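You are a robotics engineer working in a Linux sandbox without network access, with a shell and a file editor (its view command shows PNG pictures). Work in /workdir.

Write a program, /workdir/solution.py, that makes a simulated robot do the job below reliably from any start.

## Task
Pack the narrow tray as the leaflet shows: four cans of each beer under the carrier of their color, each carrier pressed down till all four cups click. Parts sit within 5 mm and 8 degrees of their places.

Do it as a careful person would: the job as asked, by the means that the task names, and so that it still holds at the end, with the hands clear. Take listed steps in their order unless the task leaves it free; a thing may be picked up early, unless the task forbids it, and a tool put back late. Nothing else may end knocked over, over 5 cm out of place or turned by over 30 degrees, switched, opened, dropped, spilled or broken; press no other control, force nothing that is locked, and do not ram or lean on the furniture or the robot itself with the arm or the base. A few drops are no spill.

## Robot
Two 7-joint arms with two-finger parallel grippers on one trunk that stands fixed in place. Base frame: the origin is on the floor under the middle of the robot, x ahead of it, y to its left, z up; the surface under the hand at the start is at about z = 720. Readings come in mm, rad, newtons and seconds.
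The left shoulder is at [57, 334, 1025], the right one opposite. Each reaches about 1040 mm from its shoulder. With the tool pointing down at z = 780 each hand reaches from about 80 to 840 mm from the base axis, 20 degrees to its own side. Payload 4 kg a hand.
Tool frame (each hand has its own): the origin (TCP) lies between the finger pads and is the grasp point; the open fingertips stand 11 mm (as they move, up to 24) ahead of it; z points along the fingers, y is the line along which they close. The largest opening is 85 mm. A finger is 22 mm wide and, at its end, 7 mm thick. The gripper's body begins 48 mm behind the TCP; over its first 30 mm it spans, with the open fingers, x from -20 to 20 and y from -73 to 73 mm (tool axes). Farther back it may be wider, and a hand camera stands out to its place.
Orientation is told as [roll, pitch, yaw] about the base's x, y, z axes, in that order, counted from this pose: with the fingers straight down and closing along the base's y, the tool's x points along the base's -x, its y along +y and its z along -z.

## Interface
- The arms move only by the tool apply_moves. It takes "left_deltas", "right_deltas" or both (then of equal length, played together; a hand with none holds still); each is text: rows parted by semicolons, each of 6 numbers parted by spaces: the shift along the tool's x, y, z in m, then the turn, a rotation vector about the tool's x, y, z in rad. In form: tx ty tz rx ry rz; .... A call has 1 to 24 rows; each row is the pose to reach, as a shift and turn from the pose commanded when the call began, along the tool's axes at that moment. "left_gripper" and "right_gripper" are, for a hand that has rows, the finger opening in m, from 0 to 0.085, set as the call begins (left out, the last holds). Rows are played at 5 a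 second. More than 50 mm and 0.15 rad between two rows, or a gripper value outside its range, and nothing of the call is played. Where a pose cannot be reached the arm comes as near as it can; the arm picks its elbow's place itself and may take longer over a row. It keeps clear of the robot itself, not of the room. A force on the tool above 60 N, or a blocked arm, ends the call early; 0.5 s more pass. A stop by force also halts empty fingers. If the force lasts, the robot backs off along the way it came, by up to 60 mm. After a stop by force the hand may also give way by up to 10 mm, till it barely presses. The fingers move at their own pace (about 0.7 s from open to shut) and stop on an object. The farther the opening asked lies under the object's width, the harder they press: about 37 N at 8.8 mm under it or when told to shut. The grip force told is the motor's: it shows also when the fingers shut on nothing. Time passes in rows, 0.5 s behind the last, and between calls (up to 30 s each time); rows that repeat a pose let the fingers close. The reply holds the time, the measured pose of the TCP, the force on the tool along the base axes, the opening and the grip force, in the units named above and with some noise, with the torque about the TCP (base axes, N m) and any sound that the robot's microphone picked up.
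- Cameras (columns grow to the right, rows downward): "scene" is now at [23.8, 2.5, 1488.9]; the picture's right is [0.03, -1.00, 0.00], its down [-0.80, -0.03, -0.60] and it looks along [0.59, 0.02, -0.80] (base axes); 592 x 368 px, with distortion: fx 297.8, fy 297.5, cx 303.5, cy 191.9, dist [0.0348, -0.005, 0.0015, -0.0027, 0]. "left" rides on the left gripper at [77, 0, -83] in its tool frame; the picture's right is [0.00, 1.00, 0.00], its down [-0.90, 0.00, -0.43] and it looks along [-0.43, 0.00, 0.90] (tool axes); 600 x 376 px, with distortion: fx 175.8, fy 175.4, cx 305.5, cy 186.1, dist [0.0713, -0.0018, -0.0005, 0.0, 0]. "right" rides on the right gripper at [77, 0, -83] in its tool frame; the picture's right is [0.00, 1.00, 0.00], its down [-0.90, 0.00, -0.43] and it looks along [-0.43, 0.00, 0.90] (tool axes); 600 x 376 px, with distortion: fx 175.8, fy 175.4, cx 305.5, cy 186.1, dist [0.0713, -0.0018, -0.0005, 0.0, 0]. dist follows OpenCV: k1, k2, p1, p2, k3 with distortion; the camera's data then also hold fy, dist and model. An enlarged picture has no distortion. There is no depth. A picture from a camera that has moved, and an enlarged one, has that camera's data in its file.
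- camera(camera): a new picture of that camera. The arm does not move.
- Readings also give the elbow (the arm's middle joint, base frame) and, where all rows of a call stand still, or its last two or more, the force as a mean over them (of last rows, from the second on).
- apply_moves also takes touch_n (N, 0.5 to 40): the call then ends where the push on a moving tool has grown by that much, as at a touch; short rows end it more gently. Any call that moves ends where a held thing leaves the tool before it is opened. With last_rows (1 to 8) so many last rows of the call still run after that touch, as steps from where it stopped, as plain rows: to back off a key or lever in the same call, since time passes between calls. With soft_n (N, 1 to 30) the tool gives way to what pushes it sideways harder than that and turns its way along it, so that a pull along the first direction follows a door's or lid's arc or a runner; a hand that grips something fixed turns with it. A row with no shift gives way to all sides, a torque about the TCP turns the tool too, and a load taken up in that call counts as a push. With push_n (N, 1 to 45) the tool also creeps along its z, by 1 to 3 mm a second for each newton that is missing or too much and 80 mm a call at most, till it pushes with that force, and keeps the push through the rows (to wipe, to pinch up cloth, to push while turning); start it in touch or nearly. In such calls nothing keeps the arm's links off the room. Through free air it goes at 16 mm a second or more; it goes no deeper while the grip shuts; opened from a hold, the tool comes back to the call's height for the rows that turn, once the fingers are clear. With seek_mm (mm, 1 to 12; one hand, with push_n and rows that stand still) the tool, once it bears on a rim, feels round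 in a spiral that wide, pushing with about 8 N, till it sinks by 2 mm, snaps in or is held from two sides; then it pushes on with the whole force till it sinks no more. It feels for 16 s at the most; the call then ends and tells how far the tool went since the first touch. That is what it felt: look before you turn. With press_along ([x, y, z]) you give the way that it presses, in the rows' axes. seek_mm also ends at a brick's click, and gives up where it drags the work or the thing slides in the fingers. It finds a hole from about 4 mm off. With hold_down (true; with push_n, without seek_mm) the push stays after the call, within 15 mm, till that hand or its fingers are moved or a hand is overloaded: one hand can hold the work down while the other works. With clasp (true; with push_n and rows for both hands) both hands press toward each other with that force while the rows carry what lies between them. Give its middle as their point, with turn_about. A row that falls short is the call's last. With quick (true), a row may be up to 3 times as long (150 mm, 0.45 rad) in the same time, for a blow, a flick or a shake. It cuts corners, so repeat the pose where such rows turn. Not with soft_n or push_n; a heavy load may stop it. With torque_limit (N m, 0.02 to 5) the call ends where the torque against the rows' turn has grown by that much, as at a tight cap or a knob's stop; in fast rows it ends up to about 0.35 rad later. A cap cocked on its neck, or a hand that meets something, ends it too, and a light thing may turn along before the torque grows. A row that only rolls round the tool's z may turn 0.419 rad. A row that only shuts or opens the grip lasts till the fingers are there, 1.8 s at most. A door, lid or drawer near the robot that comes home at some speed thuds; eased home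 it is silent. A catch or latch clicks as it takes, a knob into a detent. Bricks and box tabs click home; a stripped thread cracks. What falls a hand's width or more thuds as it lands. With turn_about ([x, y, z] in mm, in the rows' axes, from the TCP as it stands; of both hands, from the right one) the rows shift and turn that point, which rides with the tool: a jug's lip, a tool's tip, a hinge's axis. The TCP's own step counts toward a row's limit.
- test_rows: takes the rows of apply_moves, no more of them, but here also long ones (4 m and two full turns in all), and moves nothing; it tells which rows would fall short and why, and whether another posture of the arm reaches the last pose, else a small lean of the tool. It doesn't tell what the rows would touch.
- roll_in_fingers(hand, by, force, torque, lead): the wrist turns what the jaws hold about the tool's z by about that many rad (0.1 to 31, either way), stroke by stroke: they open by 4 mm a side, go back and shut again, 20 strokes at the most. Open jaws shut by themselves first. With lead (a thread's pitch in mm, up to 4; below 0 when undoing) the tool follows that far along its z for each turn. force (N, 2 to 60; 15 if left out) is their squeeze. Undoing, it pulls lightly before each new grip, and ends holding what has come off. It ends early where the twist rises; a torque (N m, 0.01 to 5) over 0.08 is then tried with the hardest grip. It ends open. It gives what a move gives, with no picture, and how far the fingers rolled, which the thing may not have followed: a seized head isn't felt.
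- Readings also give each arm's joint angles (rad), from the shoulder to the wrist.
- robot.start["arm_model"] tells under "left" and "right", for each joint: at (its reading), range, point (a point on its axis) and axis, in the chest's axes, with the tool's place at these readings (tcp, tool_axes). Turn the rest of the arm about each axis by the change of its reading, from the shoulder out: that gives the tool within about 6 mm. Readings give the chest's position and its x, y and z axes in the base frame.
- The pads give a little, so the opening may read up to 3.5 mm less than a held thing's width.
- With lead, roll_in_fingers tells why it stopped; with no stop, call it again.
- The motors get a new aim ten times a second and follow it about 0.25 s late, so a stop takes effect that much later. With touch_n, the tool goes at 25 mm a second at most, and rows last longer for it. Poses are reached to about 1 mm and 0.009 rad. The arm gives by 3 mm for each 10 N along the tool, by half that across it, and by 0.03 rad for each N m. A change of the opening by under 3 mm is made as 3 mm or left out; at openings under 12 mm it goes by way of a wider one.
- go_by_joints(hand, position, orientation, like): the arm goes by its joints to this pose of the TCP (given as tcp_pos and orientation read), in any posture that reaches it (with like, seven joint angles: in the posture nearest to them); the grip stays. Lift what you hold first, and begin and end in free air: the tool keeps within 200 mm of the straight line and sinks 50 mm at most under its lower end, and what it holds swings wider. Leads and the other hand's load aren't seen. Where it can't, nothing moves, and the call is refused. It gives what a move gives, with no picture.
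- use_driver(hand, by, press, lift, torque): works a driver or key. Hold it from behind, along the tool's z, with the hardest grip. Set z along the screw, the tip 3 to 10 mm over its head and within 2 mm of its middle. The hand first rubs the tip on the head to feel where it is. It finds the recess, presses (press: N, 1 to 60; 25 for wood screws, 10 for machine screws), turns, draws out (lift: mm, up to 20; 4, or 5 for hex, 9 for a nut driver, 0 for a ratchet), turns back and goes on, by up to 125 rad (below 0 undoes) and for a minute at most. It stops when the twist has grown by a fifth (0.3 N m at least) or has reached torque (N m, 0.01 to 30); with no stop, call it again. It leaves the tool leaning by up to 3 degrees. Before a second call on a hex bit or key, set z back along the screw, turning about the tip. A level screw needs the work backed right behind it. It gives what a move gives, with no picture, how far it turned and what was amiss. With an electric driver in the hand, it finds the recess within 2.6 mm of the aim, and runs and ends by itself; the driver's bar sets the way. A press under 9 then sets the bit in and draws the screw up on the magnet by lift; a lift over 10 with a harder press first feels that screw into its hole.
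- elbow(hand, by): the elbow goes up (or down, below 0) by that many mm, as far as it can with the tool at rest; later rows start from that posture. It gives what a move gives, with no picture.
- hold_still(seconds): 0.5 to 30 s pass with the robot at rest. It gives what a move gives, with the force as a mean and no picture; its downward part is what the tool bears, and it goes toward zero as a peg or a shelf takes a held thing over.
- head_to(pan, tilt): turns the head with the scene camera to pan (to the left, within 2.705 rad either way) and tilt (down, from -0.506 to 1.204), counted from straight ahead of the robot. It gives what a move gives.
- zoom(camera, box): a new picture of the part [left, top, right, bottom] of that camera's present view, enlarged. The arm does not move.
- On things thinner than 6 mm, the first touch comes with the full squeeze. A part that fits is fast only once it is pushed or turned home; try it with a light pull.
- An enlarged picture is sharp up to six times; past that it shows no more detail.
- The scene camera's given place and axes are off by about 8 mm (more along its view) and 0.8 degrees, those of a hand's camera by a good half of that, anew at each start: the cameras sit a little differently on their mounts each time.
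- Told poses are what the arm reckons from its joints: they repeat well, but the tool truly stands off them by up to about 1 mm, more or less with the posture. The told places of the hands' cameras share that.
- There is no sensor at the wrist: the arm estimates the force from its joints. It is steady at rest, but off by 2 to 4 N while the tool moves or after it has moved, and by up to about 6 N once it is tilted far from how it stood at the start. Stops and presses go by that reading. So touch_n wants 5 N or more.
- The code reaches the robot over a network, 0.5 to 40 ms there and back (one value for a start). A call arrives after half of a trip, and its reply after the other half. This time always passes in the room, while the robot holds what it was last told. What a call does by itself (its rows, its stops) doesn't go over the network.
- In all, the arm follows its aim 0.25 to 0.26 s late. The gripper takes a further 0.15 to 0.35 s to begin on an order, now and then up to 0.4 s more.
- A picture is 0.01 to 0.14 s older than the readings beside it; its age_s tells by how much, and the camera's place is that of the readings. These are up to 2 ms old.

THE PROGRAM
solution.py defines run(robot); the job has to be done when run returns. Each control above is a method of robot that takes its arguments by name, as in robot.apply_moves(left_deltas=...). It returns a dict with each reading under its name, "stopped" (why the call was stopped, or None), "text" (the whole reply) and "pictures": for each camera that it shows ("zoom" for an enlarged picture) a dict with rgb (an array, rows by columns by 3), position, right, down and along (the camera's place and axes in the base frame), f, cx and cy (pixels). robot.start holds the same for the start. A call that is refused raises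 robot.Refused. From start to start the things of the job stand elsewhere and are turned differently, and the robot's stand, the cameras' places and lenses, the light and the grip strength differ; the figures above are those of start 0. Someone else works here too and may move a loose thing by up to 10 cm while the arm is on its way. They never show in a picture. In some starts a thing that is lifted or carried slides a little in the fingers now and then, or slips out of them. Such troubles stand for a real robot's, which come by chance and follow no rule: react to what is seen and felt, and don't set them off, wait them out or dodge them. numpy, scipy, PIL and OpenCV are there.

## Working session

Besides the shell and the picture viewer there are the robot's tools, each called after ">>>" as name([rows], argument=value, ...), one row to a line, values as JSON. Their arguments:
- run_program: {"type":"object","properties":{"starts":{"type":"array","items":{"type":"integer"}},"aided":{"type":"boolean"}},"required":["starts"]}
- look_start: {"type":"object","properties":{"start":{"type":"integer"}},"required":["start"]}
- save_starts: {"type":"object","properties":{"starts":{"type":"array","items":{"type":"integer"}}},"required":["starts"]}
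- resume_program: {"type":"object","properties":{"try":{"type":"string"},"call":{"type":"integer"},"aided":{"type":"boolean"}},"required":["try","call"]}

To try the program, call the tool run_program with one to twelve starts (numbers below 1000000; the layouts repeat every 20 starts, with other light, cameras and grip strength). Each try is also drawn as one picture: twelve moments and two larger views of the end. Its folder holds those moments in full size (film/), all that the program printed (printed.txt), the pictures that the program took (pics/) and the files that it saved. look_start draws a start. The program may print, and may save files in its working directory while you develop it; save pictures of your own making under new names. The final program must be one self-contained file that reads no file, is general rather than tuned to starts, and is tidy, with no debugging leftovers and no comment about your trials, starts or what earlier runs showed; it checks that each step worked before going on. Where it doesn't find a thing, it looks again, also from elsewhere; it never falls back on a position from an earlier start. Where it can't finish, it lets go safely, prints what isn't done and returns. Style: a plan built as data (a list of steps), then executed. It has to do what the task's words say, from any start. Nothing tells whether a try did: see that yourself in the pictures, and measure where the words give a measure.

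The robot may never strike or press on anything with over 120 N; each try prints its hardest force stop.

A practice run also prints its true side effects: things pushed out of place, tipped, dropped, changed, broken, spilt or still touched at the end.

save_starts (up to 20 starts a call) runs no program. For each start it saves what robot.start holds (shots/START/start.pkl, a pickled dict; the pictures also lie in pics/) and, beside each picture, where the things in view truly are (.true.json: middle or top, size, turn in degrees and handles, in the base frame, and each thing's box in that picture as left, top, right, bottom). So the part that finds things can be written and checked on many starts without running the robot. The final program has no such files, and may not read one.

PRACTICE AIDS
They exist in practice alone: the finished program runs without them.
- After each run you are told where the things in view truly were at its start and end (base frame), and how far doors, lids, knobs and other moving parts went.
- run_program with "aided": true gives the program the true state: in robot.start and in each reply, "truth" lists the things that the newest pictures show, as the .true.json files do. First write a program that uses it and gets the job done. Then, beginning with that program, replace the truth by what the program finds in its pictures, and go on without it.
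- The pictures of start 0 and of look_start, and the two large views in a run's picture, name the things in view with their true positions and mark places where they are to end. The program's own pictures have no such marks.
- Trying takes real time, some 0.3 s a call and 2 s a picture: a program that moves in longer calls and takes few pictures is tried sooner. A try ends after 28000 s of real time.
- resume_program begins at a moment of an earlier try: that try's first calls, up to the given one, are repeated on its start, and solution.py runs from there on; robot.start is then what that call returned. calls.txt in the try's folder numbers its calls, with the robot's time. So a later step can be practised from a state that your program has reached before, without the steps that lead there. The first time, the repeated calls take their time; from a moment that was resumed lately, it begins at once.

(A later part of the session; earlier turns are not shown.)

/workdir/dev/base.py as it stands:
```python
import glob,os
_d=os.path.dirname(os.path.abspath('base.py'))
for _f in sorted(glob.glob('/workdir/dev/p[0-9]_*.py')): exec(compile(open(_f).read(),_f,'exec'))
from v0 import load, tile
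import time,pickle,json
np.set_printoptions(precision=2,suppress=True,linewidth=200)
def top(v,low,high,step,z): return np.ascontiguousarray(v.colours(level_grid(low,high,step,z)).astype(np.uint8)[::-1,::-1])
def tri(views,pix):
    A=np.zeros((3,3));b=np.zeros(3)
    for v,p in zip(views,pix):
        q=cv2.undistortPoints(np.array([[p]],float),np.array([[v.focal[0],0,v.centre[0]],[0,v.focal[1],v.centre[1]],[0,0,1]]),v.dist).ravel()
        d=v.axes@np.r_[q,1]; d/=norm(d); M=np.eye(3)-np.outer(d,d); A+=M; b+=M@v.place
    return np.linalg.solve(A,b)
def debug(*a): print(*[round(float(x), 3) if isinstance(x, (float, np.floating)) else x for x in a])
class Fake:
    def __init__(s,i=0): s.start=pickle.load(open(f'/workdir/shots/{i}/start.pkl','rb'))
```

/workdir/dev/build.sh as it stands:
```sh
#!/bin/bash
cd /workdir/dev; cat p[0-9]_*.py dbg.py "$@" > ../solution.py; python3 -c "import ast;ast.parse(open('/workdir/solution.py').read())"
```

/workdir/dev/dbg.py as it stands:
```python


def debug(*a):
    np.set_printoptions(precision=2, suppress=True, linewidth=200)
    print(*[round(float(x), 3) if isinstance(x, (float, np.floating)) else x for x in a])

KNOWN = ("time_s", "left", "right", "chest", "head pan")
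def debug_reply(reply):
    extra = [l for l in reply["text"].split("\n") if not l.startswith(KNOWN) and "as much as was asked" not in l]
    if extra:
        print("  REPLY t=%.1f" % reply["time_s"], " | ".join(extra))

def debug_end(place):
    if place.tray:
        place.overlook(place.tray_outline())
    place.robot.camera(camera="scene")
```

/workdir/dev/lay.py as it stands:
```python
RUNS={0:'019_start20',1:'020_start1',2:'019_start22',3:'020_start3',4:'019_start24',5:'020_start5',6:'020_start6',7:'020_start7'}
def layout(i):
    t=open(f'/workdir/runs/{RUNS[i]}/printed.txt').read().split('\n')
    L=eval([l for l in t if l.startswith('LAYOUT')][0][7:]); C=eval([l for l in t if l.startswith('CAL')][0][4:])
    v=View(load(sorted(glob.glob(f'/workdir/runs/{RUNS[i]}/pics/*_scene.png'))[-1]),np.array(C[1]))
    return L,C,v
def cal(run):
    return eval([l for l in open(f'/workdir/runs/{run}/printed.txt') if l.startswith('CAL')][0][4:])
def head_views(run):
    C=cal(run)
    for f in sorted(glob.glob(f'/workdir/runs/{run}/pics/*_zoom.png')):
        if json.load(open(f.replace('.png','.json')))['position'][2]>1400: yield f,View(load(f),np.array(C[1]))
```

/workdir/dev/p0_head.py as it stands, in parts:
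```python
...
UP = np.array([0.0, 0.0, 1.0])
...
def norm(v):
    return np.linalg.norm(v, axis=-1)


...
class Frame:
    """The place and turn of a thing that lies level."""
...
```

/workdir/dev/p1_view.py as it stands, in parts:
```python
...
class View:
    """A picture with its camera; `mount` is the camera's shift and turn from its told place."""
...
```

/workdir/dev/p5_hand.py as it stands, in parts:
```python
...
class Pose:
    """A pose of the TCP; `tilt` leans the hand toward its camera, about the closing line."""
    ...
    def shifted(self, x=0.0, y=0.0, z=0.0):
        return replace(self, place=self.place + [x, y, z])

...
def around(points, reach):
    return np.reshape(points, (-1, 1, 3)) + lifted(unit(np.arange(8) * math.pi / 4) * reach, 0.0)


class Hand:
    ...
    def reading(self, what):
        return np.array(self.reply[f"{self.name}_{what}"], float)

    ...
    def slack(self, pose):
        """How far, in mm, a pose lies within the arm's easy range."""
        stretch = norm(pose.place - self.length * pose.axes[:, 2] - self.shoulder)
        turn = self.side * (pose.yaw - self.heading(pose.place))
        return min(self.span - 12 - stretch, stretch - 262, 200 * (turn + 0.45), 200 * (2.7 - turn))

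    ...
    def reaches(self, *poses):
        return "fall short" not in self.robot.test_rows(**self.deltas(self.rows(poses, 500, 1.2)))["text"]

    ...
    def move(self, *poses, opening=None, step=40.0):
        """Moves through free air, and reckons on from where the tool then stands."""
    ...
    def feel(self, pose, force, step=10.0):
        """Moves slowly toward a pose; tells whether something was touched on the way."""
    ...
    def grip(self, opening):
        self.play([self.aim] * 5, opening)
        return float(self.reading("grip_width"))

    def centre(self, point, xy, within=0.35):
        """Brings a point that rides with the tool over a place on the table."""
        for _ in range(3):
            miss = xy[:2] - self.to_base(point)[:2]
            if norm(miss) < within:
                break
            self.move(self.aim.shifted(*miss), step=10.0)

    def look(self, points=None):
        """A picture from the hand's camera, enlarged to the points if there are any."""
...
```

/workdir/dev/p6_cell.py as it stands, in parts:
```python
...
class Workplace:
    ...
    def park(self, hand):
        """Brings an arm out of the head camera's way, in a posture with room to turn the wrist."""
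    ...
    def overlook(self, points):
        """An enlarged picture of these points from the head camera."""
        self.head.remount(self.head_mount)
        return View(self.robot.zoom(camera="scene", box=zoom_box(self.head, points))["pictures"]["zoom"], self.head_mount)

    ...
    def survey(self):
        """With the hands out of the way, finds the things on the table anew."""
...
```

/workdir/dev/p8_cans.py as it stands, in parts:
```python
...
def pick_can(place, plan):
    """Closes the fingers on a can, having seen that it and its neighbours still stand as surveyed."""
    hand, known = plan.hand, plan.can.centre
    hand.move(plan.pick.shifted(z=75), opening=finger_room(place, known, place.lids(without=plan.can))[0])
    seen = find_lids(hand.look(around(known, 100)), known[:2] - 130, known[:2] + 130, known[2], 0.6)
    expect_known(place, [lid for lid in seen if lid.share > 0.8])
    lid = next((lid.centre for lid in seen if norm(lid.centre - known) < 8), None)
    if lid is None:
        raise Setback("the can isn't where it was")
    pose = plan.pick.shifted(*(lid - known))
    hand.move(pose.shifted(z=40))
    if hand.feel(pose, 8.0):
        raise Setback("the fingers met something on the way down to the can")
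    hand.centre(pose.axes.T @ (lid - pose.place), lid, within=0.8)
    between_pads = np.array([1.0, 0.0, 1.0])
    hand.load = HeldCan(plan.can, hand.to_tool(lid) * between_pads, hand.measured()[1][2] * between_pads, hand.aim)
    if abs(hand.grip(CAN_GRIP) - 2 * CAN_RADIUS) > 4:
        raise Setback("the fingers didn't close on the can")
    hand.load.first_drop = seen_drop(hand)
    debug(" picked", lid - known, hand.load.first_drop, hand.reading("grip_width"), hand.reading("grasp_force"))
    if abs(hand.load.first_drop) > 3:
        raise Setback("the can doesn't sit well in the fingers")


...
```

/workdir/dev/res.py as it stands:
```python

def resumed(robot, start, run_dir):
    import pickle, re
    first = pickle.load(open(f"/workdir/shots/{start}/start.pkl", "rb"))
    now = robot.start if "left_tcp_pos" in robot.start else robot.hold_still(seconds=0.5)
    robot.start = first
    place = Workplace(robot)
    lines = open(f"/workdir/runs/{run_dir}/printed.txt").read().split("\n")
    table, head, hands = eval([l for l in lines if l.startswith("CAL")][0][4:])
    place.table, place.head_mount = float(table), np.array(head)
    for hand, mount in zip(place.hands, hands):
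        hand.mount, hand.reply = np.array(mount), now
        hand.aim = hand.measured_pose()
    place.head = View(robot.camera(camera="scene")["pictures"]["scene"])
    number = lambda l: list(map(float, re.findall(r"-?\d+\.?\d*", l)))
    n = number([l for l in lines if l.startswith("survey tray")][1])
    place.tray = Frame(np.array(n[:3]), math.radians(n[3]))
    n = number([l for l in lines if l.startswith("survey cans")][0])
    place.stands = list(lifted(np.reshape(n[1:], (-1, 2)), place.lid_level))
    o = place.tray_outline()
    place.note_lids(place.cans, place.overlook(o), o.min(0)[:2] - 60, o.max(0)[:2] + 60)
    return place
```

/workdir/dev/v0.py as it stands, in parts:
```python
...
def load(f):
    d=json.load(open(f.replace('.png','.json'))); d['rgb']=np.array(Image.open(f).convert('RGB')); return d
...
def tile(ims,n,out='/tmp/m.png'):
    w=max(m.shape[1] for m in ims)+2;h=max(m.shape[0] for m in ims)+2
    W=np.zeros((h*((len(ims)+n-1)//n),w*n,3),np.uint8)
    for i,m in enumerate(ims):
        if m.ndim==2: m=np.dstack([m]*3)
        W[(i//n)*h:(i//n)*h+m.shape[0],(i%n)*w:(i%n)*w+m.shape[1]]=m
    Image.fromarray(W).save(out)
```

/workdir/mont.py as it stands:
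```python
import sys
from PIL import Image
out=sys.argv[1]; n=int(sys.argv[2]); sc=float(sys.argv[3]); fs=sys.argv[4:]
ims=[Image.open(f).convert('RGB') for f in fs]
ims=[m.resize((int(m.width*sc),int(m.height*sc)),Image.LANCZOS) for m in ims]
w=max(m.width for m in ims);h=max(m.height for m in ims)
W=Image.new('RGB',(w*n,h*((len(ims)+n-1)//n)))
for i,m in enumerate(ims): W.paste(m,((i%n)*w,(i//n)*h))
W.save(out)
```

View /tmp/m.png

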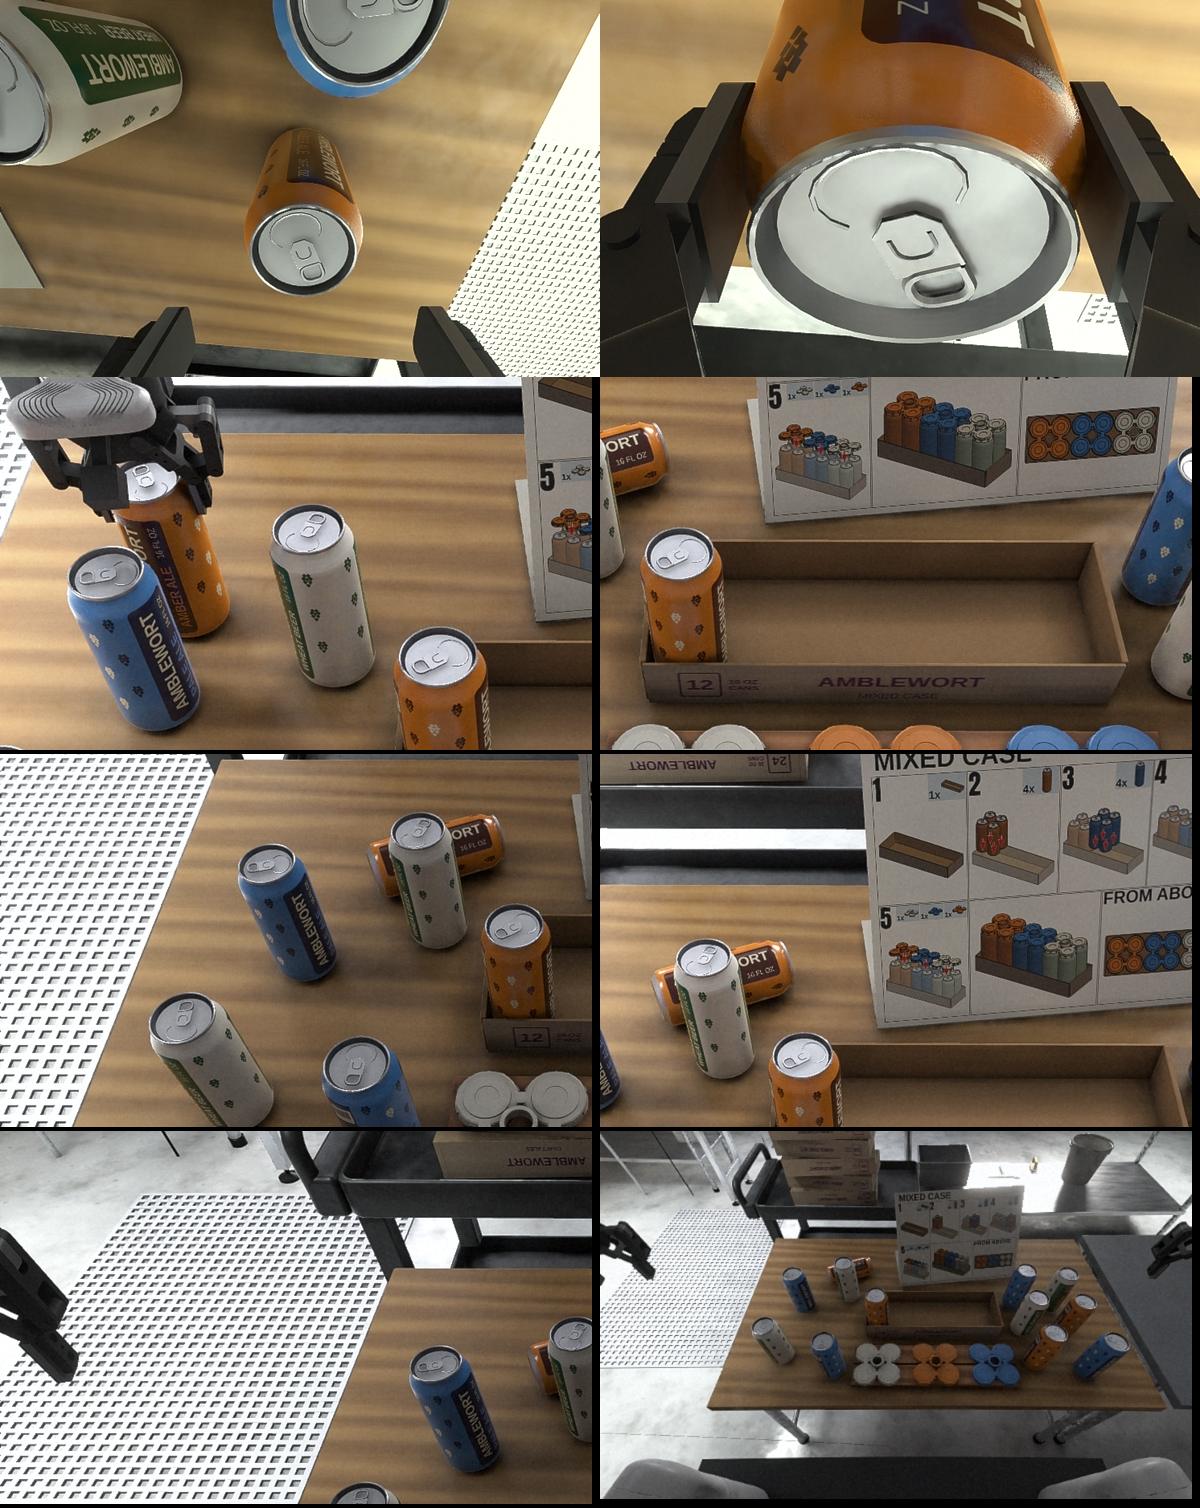

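>>> save_starts(starts=[64])

```text
shots/64: start.pkl, 
```

```bash
cd /workdir/dev && cat e11.py sab.py e12.py; sed -n 95,112p /workdir/runs/031_start64/calls.txt
cat > e13.py <<'EOF'

def run(robot):
    place = resumed(robot, 64, "031_start64")
    place.calibrated = True
    place.rack = Frame(np.array([405., -90., 752.]), 0.0)
    place.survey()
    r = robot.camera(camera="scene")
    for t in r["truth"]:
        print(t)
    hand = place.hands[0]
    target = np.array([770., 225., place.table + 33])
    for xyz, yaw, tilt in (((760, 225, 980), 0.0, 0.2), ((740, 260, 950), -0.3, 0.3), ((720, 300, 950), 1.2, 0.3), ((700, 200, 1050), 0.0, 0.4), ((600, 250, 1100), 0.0, 0.4)):
        pose = Pose(np.array(xyz, float), yaw, tilt)
        print(pose, hand.slack(pose), hand.reaches(pose))
        if hand.reaches(pose):
            hand.move(pose)
            hand.look()
            hand.look(around(target, 110))
    place.park(hand)
EOF
./build.sh res.py e13.py
```

```text
def run(robot):
    place = resumed(robot, 4, "021_start4")
    place.calibrated = True
    print([s.what for s in execute(place, build_plan())])
    debug_end(place)

DROPS = {}
_pick = pick_carrier
def pick_carrier(place, group):
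    hand, way = _pick(place, group)
    if DROPS.get(group):
        share = DROPS[group].pop(0)
        rows = hand.rows(way, 40.0, 0.13) + [way[-1]] * 2
        k = min(max(1, int(share * len(rows))), len(rows) - 1)
        hand.play(rows[:k])
        print("SABOTAGE group", group, "row", k, "of", len(rows), hand.reading("tcp_pos"))
        hand.play(rows[k:k + 3], 50.0)
        hand.play([hand.aim] * 3)
        print("  at", hand.reading("tcp_pos"))
        hand.load = None
        raise Setback("let go on purpose")
    return hand, way

def run(robot):
    place = resumed(robot, 4, "021_start4")
    place.calibrated = True
    DROPS.update({0: [0.3, 0.8], 1: [0.45], 2: [0.55]})
    print([s.what for s in execute(place, build_plan())])
    debug_end(place)
95 99.2 s apply_moves
96 101.1 s apply_moves
97 101.2 s test_rows
98 103.7 s apply_moves
99 103.7 s zoom
100 104.2 s zoom
101 104.3 s zoom
102 104.6 s zoom
103 104.9 s zoom
104 105.2 s zoom
105 105.5 s zoom
106 105.8 s zoom
107 106.2 s zoom
108 106.5 s zoom
109 106.9 s zoom
110 107.1 s zoom
111 107.2 s zoom
112 107.5 s zoom
```

>>> resume_program(try="031_start64", call=98, aided=true)

```text
start 64: the program ran to its end; ended at 121 s after 37 calls; force stops 0; side effects: none; picture: runs/033_start64/film.png
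truly, at the start (base frame, mm): 
truly, at the end (base frame, mm): 
survey tray [580.77 -90.3  779.83] -0.073 0.977
  packed o[0.  0.2]
survey cans 11 o[ 426. -383.] o[ 528. -494.] b[ 400. -521.] w[ 541. -372.] b[399. 200.] w[445. 357.] b[ 648. -367.] w[ 633. -484.] w[678. 183.] b[631. 327.]
Pose(place=array([760., 225., 980.]), yaw=0.0, tilt=0.2, roll=0.0) 26.839360048259437 True
Pose(place=array([740., 260., 950.]), yaw=-0.3, tilt=0.3, roll=0.0) 52.04410093260845 True
Pose(place=array([720., 300., 950.]), yaw=1.2, tilt=0.3, roll=0.0) 49.02475642606805 True
Pose(place=array([ 700.,  200., 1050.]), yaw=0.0, tilt=0.4, roll=0.0) 104.36114005761522 True
Pose(place=array([ 600.,  250., 1100.]), yaw=0.0, tilt=0.4, roll=0.0) 121.34135035032428 True
```

```bash
cd /workdir/runs/033_start64 && ls pics/*.png | tr '\n' ' '; python3 /workdir/mont.py /tmp/m.png 2 1.0 $(ls pics/*.png | tail -10)
```

```text
pics/115_scene.png pics/116_zoom.png pics/117_zoom.png pics/118_zoom.png pics/119_zoom.png pics/120_zoom.png pics/121_zoom.png pics/122_zoom.png pics/123_zoom.png pics/124_scene.png pics/128_left.png pics/129_zoom.png pics/133_left.png pics/134_zoom.png pics/139_left.png pics/140_zoom.png pics/144_left.png pics/145_zoom.png pics/149_left.png pics/150_zoom.png 
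```

View /tmp/m.png

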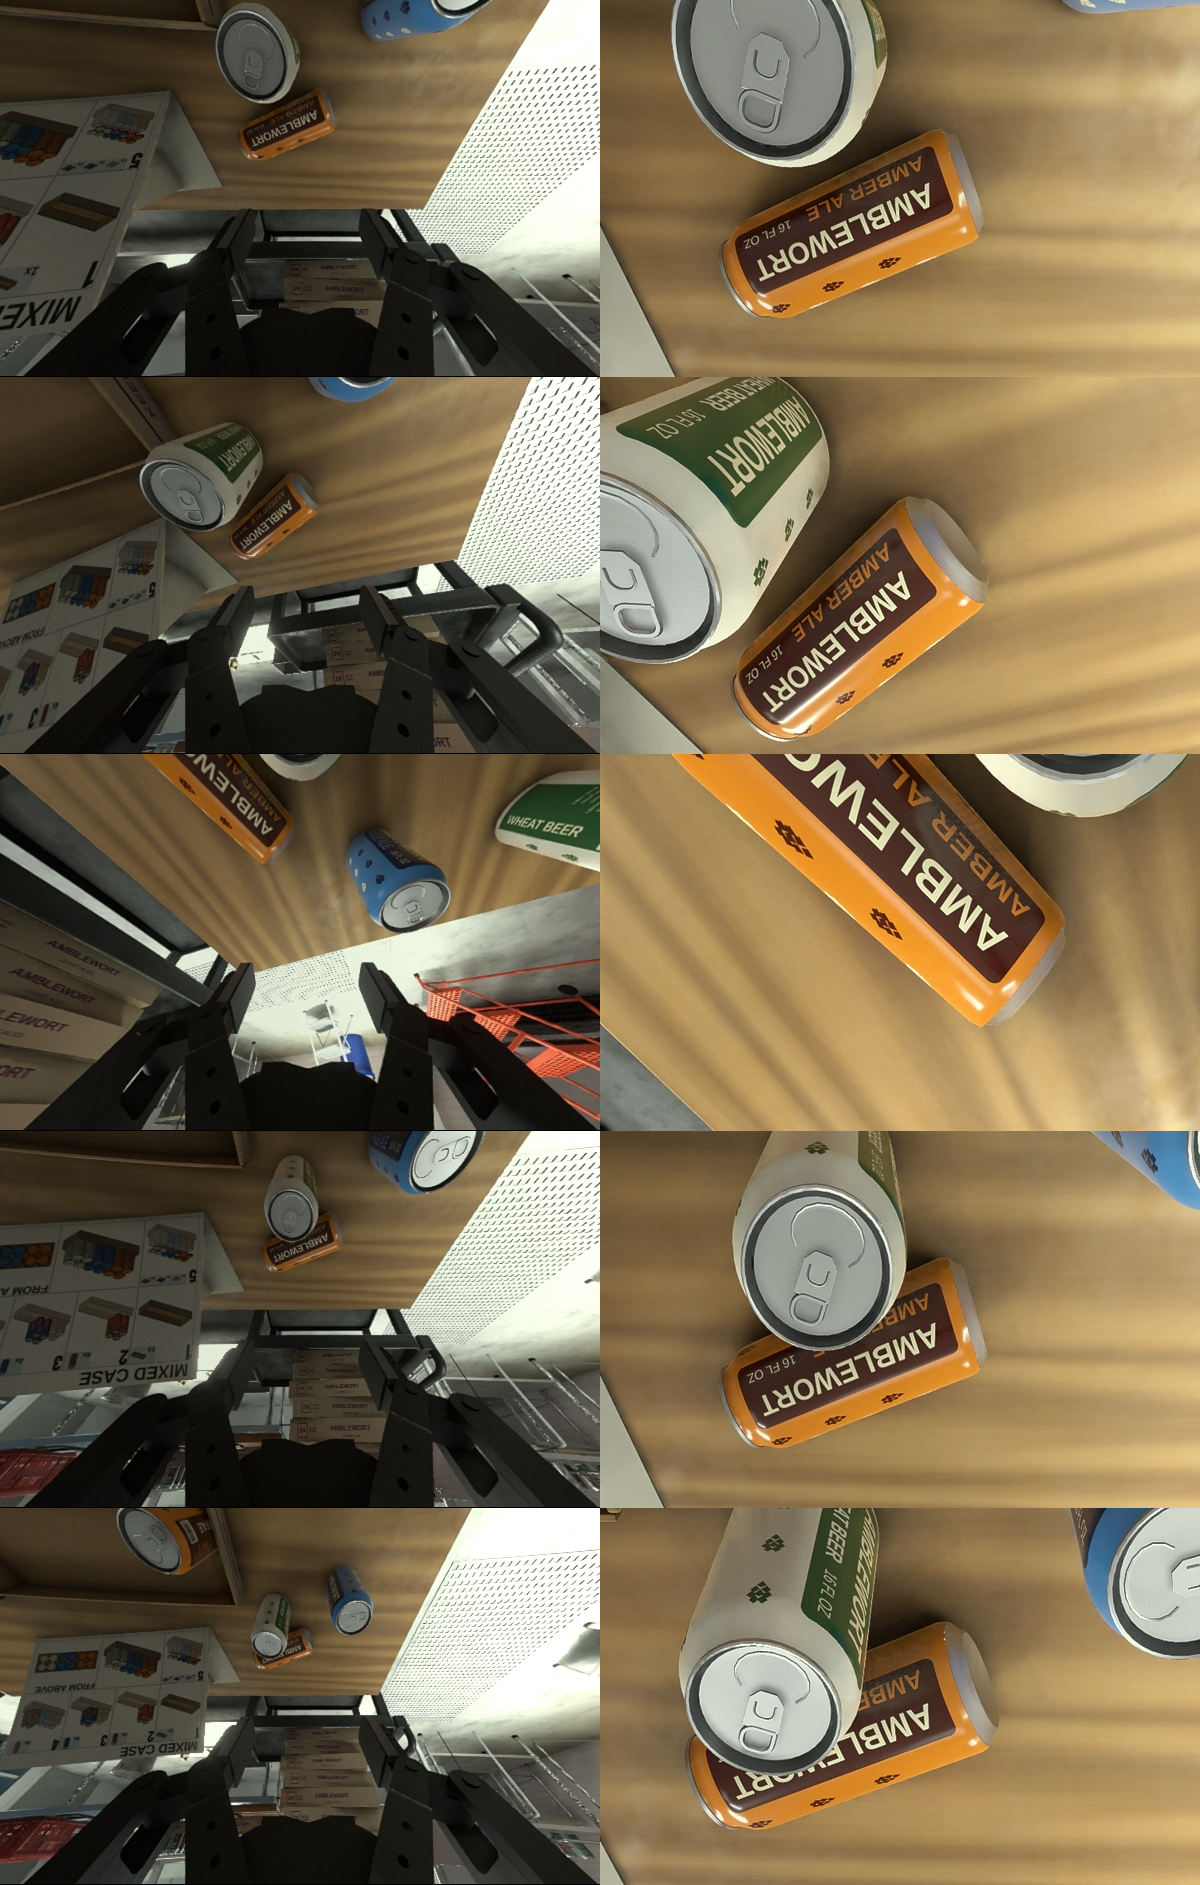

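```bash
cd /workdir/dev && cat > t32.py <<'EOF'
exec(open('base.py').read()); exec(open('lay.py').read())
C=cal('031_start64'); T=float(C[0])
ims=[]
for n in (129,134,145,150):
    v=View(load(f'/workdir/runs/033_start64/pics/{n}_zoom.png'),np.array(C[2][0]))
    print(v.place)
    im=top(v,(690,110),(850,330),0.35,T+33)
    for x in range(700,850,20): cv2.line(im,(0,int((850-x)/0.35)),(12,int((850-x)/0.35)),(255,0,0),1); cv2.putText(im,str(x),(14,int((850-x)/0.35)),0,0.35,(255,0,0))
    for y in range(120,330,20): cv2.line(im,(int((330-y)/0.35),0),(int((330-y)/0.35),12),(255,0,0),1); cv2.putText(im,str(y),(int((330-y)/0.35),22),0,0.35,(255,0,0))
    ims.append(im)
tile(ims,2)
EOF
python3 t32.py; ls /workdir/shots; cd /workdir; python3 mont.py /tmp/m2.png 4 0.5 $(ls shots/*/pics/*scene.png | head -20)
```

```text
[ 670.83  224.14 1049.99]
[ 648.45  288.37 1012.63]
[ 598.25  199.32 1102.39]
[ 498.74  249.32 1151.99]
0
1
2
3
4
5
6
64
7
```

View /tmp/m.png

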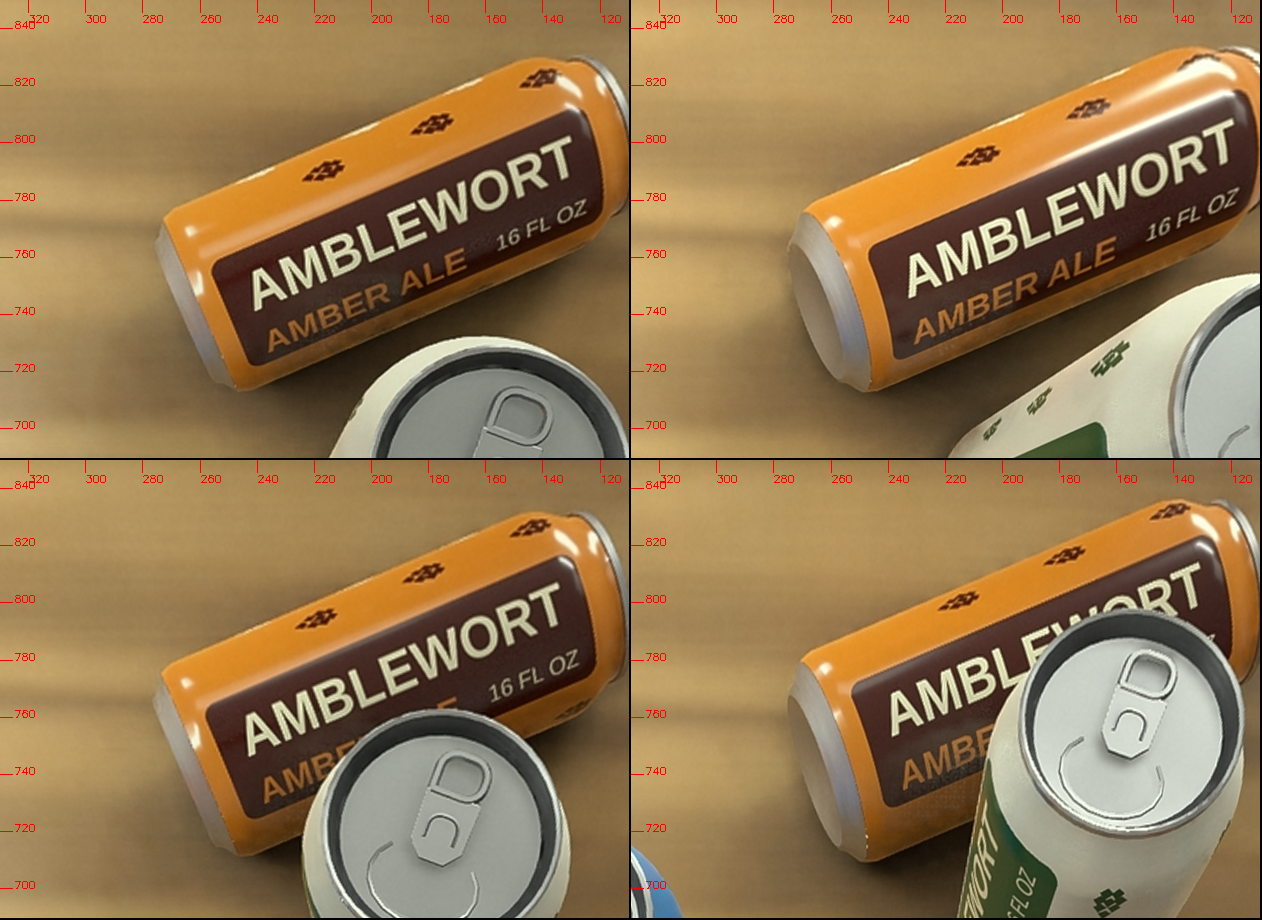

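View /tmp/m2.png

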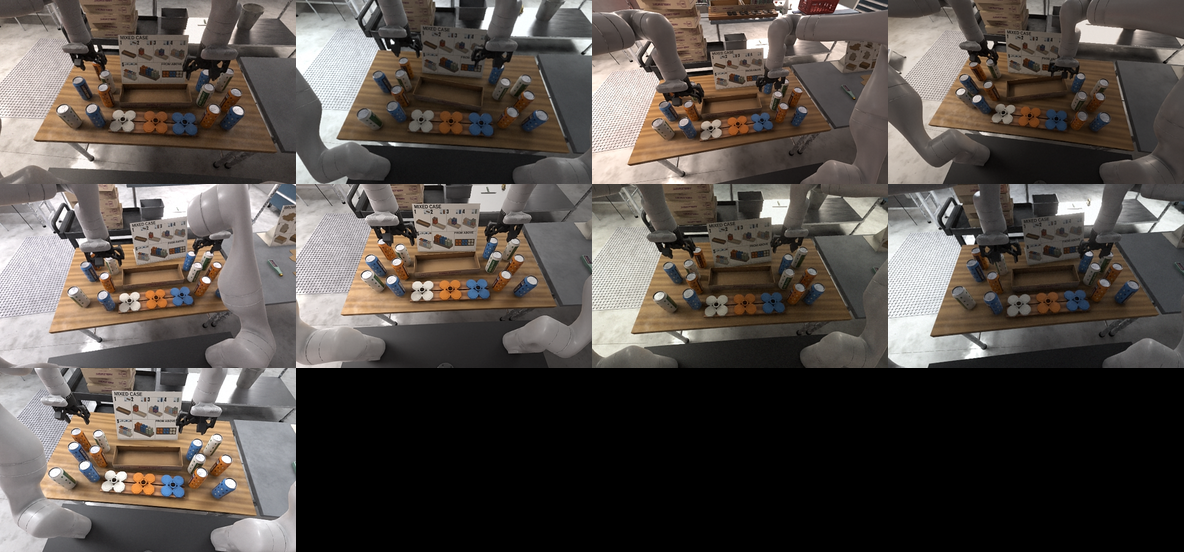

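```bash
cd /workdir/dev && cat > e14.py <<'EOF'

def run(robot):
    place = resumed(robot, 64, "031_start64")
    place.calibrated = True
    place.rack = Frame(np.array([405., -90., 752.]), 0.0)
    place.survey()
    hand = place.hands[0]
    for depth, opening in ((18, 64.5), (18, 54.0), (28, 64.5), (10, 64.5), (10, 54.0)):
        can = min(place.cans, key=lambda c: norm(c.centre[:2] - (445, 357)))
        pose = Pose(can.centre - depth * UP, 1.57, 0.0)
        hand.move(pose.shifted(z=75), opening=85)
        hand.move(pose, step=15)
        f0 = robot.hold_still(seconds=0.6)
        w = hand.grip(opening)
        print("depth", depth, "asked", opening, "width", w, "force", hand.reading("grasp_force"))
        up = pose.shifted(z=30)
        try:
            hand.move(up, step=10)
            for tilt in (0, 0.4, 0.8, 1.1, 0.0):
                hand.move(replace(up, tilt=-tilt).shifted(z=tilt * 30))
                r = robot.hold_still(seconds=0.8)
                print(" tilt", tilt, np.array(r["left_contact_force"]) - f0["left_contact_force"], np.array(r["left_ft_torque"]) - f0["left_ft_torque"], r["left_grip_width"], r["left_grasp_force"])
                if tilt > 0.7 or not tilt:
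                    place.overlook(around([up.place + 60 * UP, up.place - 150 * UP], 150))
            hand.feel(pose.shifted(z=-6), 6.0)
        except Setback as e:
            print(e)
        hand.grip(85)
        hand.move(hand.aim.shifted(z=75), step=15)
        place.survey()
        if len(place.cans) < 11:
            break
EOF
./build.sh res.py e14.py
```

```text
(no output)
```

>>> resume_program(try="031_start64", call=98)

```text
start 64: the program ran to its end; ended at 142 s after 43 calls; force stops 0; side effects: none; picture: runs/034_start64/film.png
truly, at the start (base frame, mm): 
truly, at the end (base frame, mm): 
survey tray [580.76 -90.34 779.83] -0.074 0.972
  packed o[0.  0.2]
survey cans 11 o[ 426. -383.] o[ 528. -494.] b[ 400. -522.] w[ 541. -372.] b[399. 200.] w[445. 357.] b[ 648. -367.] w[ 633. -484.] w[678. 183.] b[631. 327.]
depth 18 asked 64.5 width 65.9 force 20.1
 tilt 0 [-1.   1.1 -5.6] [-0.18 -0.25 -0.19] 65.9 19.7
 tilt 0.4 [ 0.7  0.1 -5.4] [ 0.03  0.1  -0.13] 65.9 19.6
 tilt 0.8 [-0.7 -0.2 -6.4] [-0.22  0.04  0.06] 65.5 19.3
 tilt 1.1 [-1.1 -1.  -5.7] [-0.02  0.01  0.21] 65.1 39.4
 tilt 0.0 [ 1.3  1.2 -4.8] [-0.39  0.09 -0.06] 65.1 39.6
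  REPLY t=134.5 heard: thud
survey tray [580.74 -90.39 779.83] -0.072 0.983
  packed o[-0.   0.2]
survey cans 10 b[399. 200.] b[631. 326.] w[678. 183.] o[ 425. -383.] b[ 648. -367.] o[ 527. -494.] b[ 399. -521.] w[ 541. -372.] w[ 633. -484.]
```

```bash
cd /workdir/runs/034_start64 && ls pics/*.png | tr '\n' ' '; python3 /workdir/mont.py /tmp/m.png 2 1.0 $(ls pics/*.png | sed -n '10,13p;16p') film/11*.png
```

```text
pics/116_scene.png pics/117_zoom.png pics/118_zoom.png pics/119_zoom.png pics/120_zoom.png pics/121_zoom.png pics/122_zoom.png pics/123_zoom.png pics/124_zoom.png pics/134_zoom.png pics/139_zoom.png pics/143_zoom.png pics/146_zoom.png pics/155_zoom.png pics/156_zoom.png pics/157_zoom.png pics/158_zoom.png pics/159_zoom.png pics/160_zoom.png pics/161_zoom.png pics/162_zoom.png pics/163_zoom.png 
```

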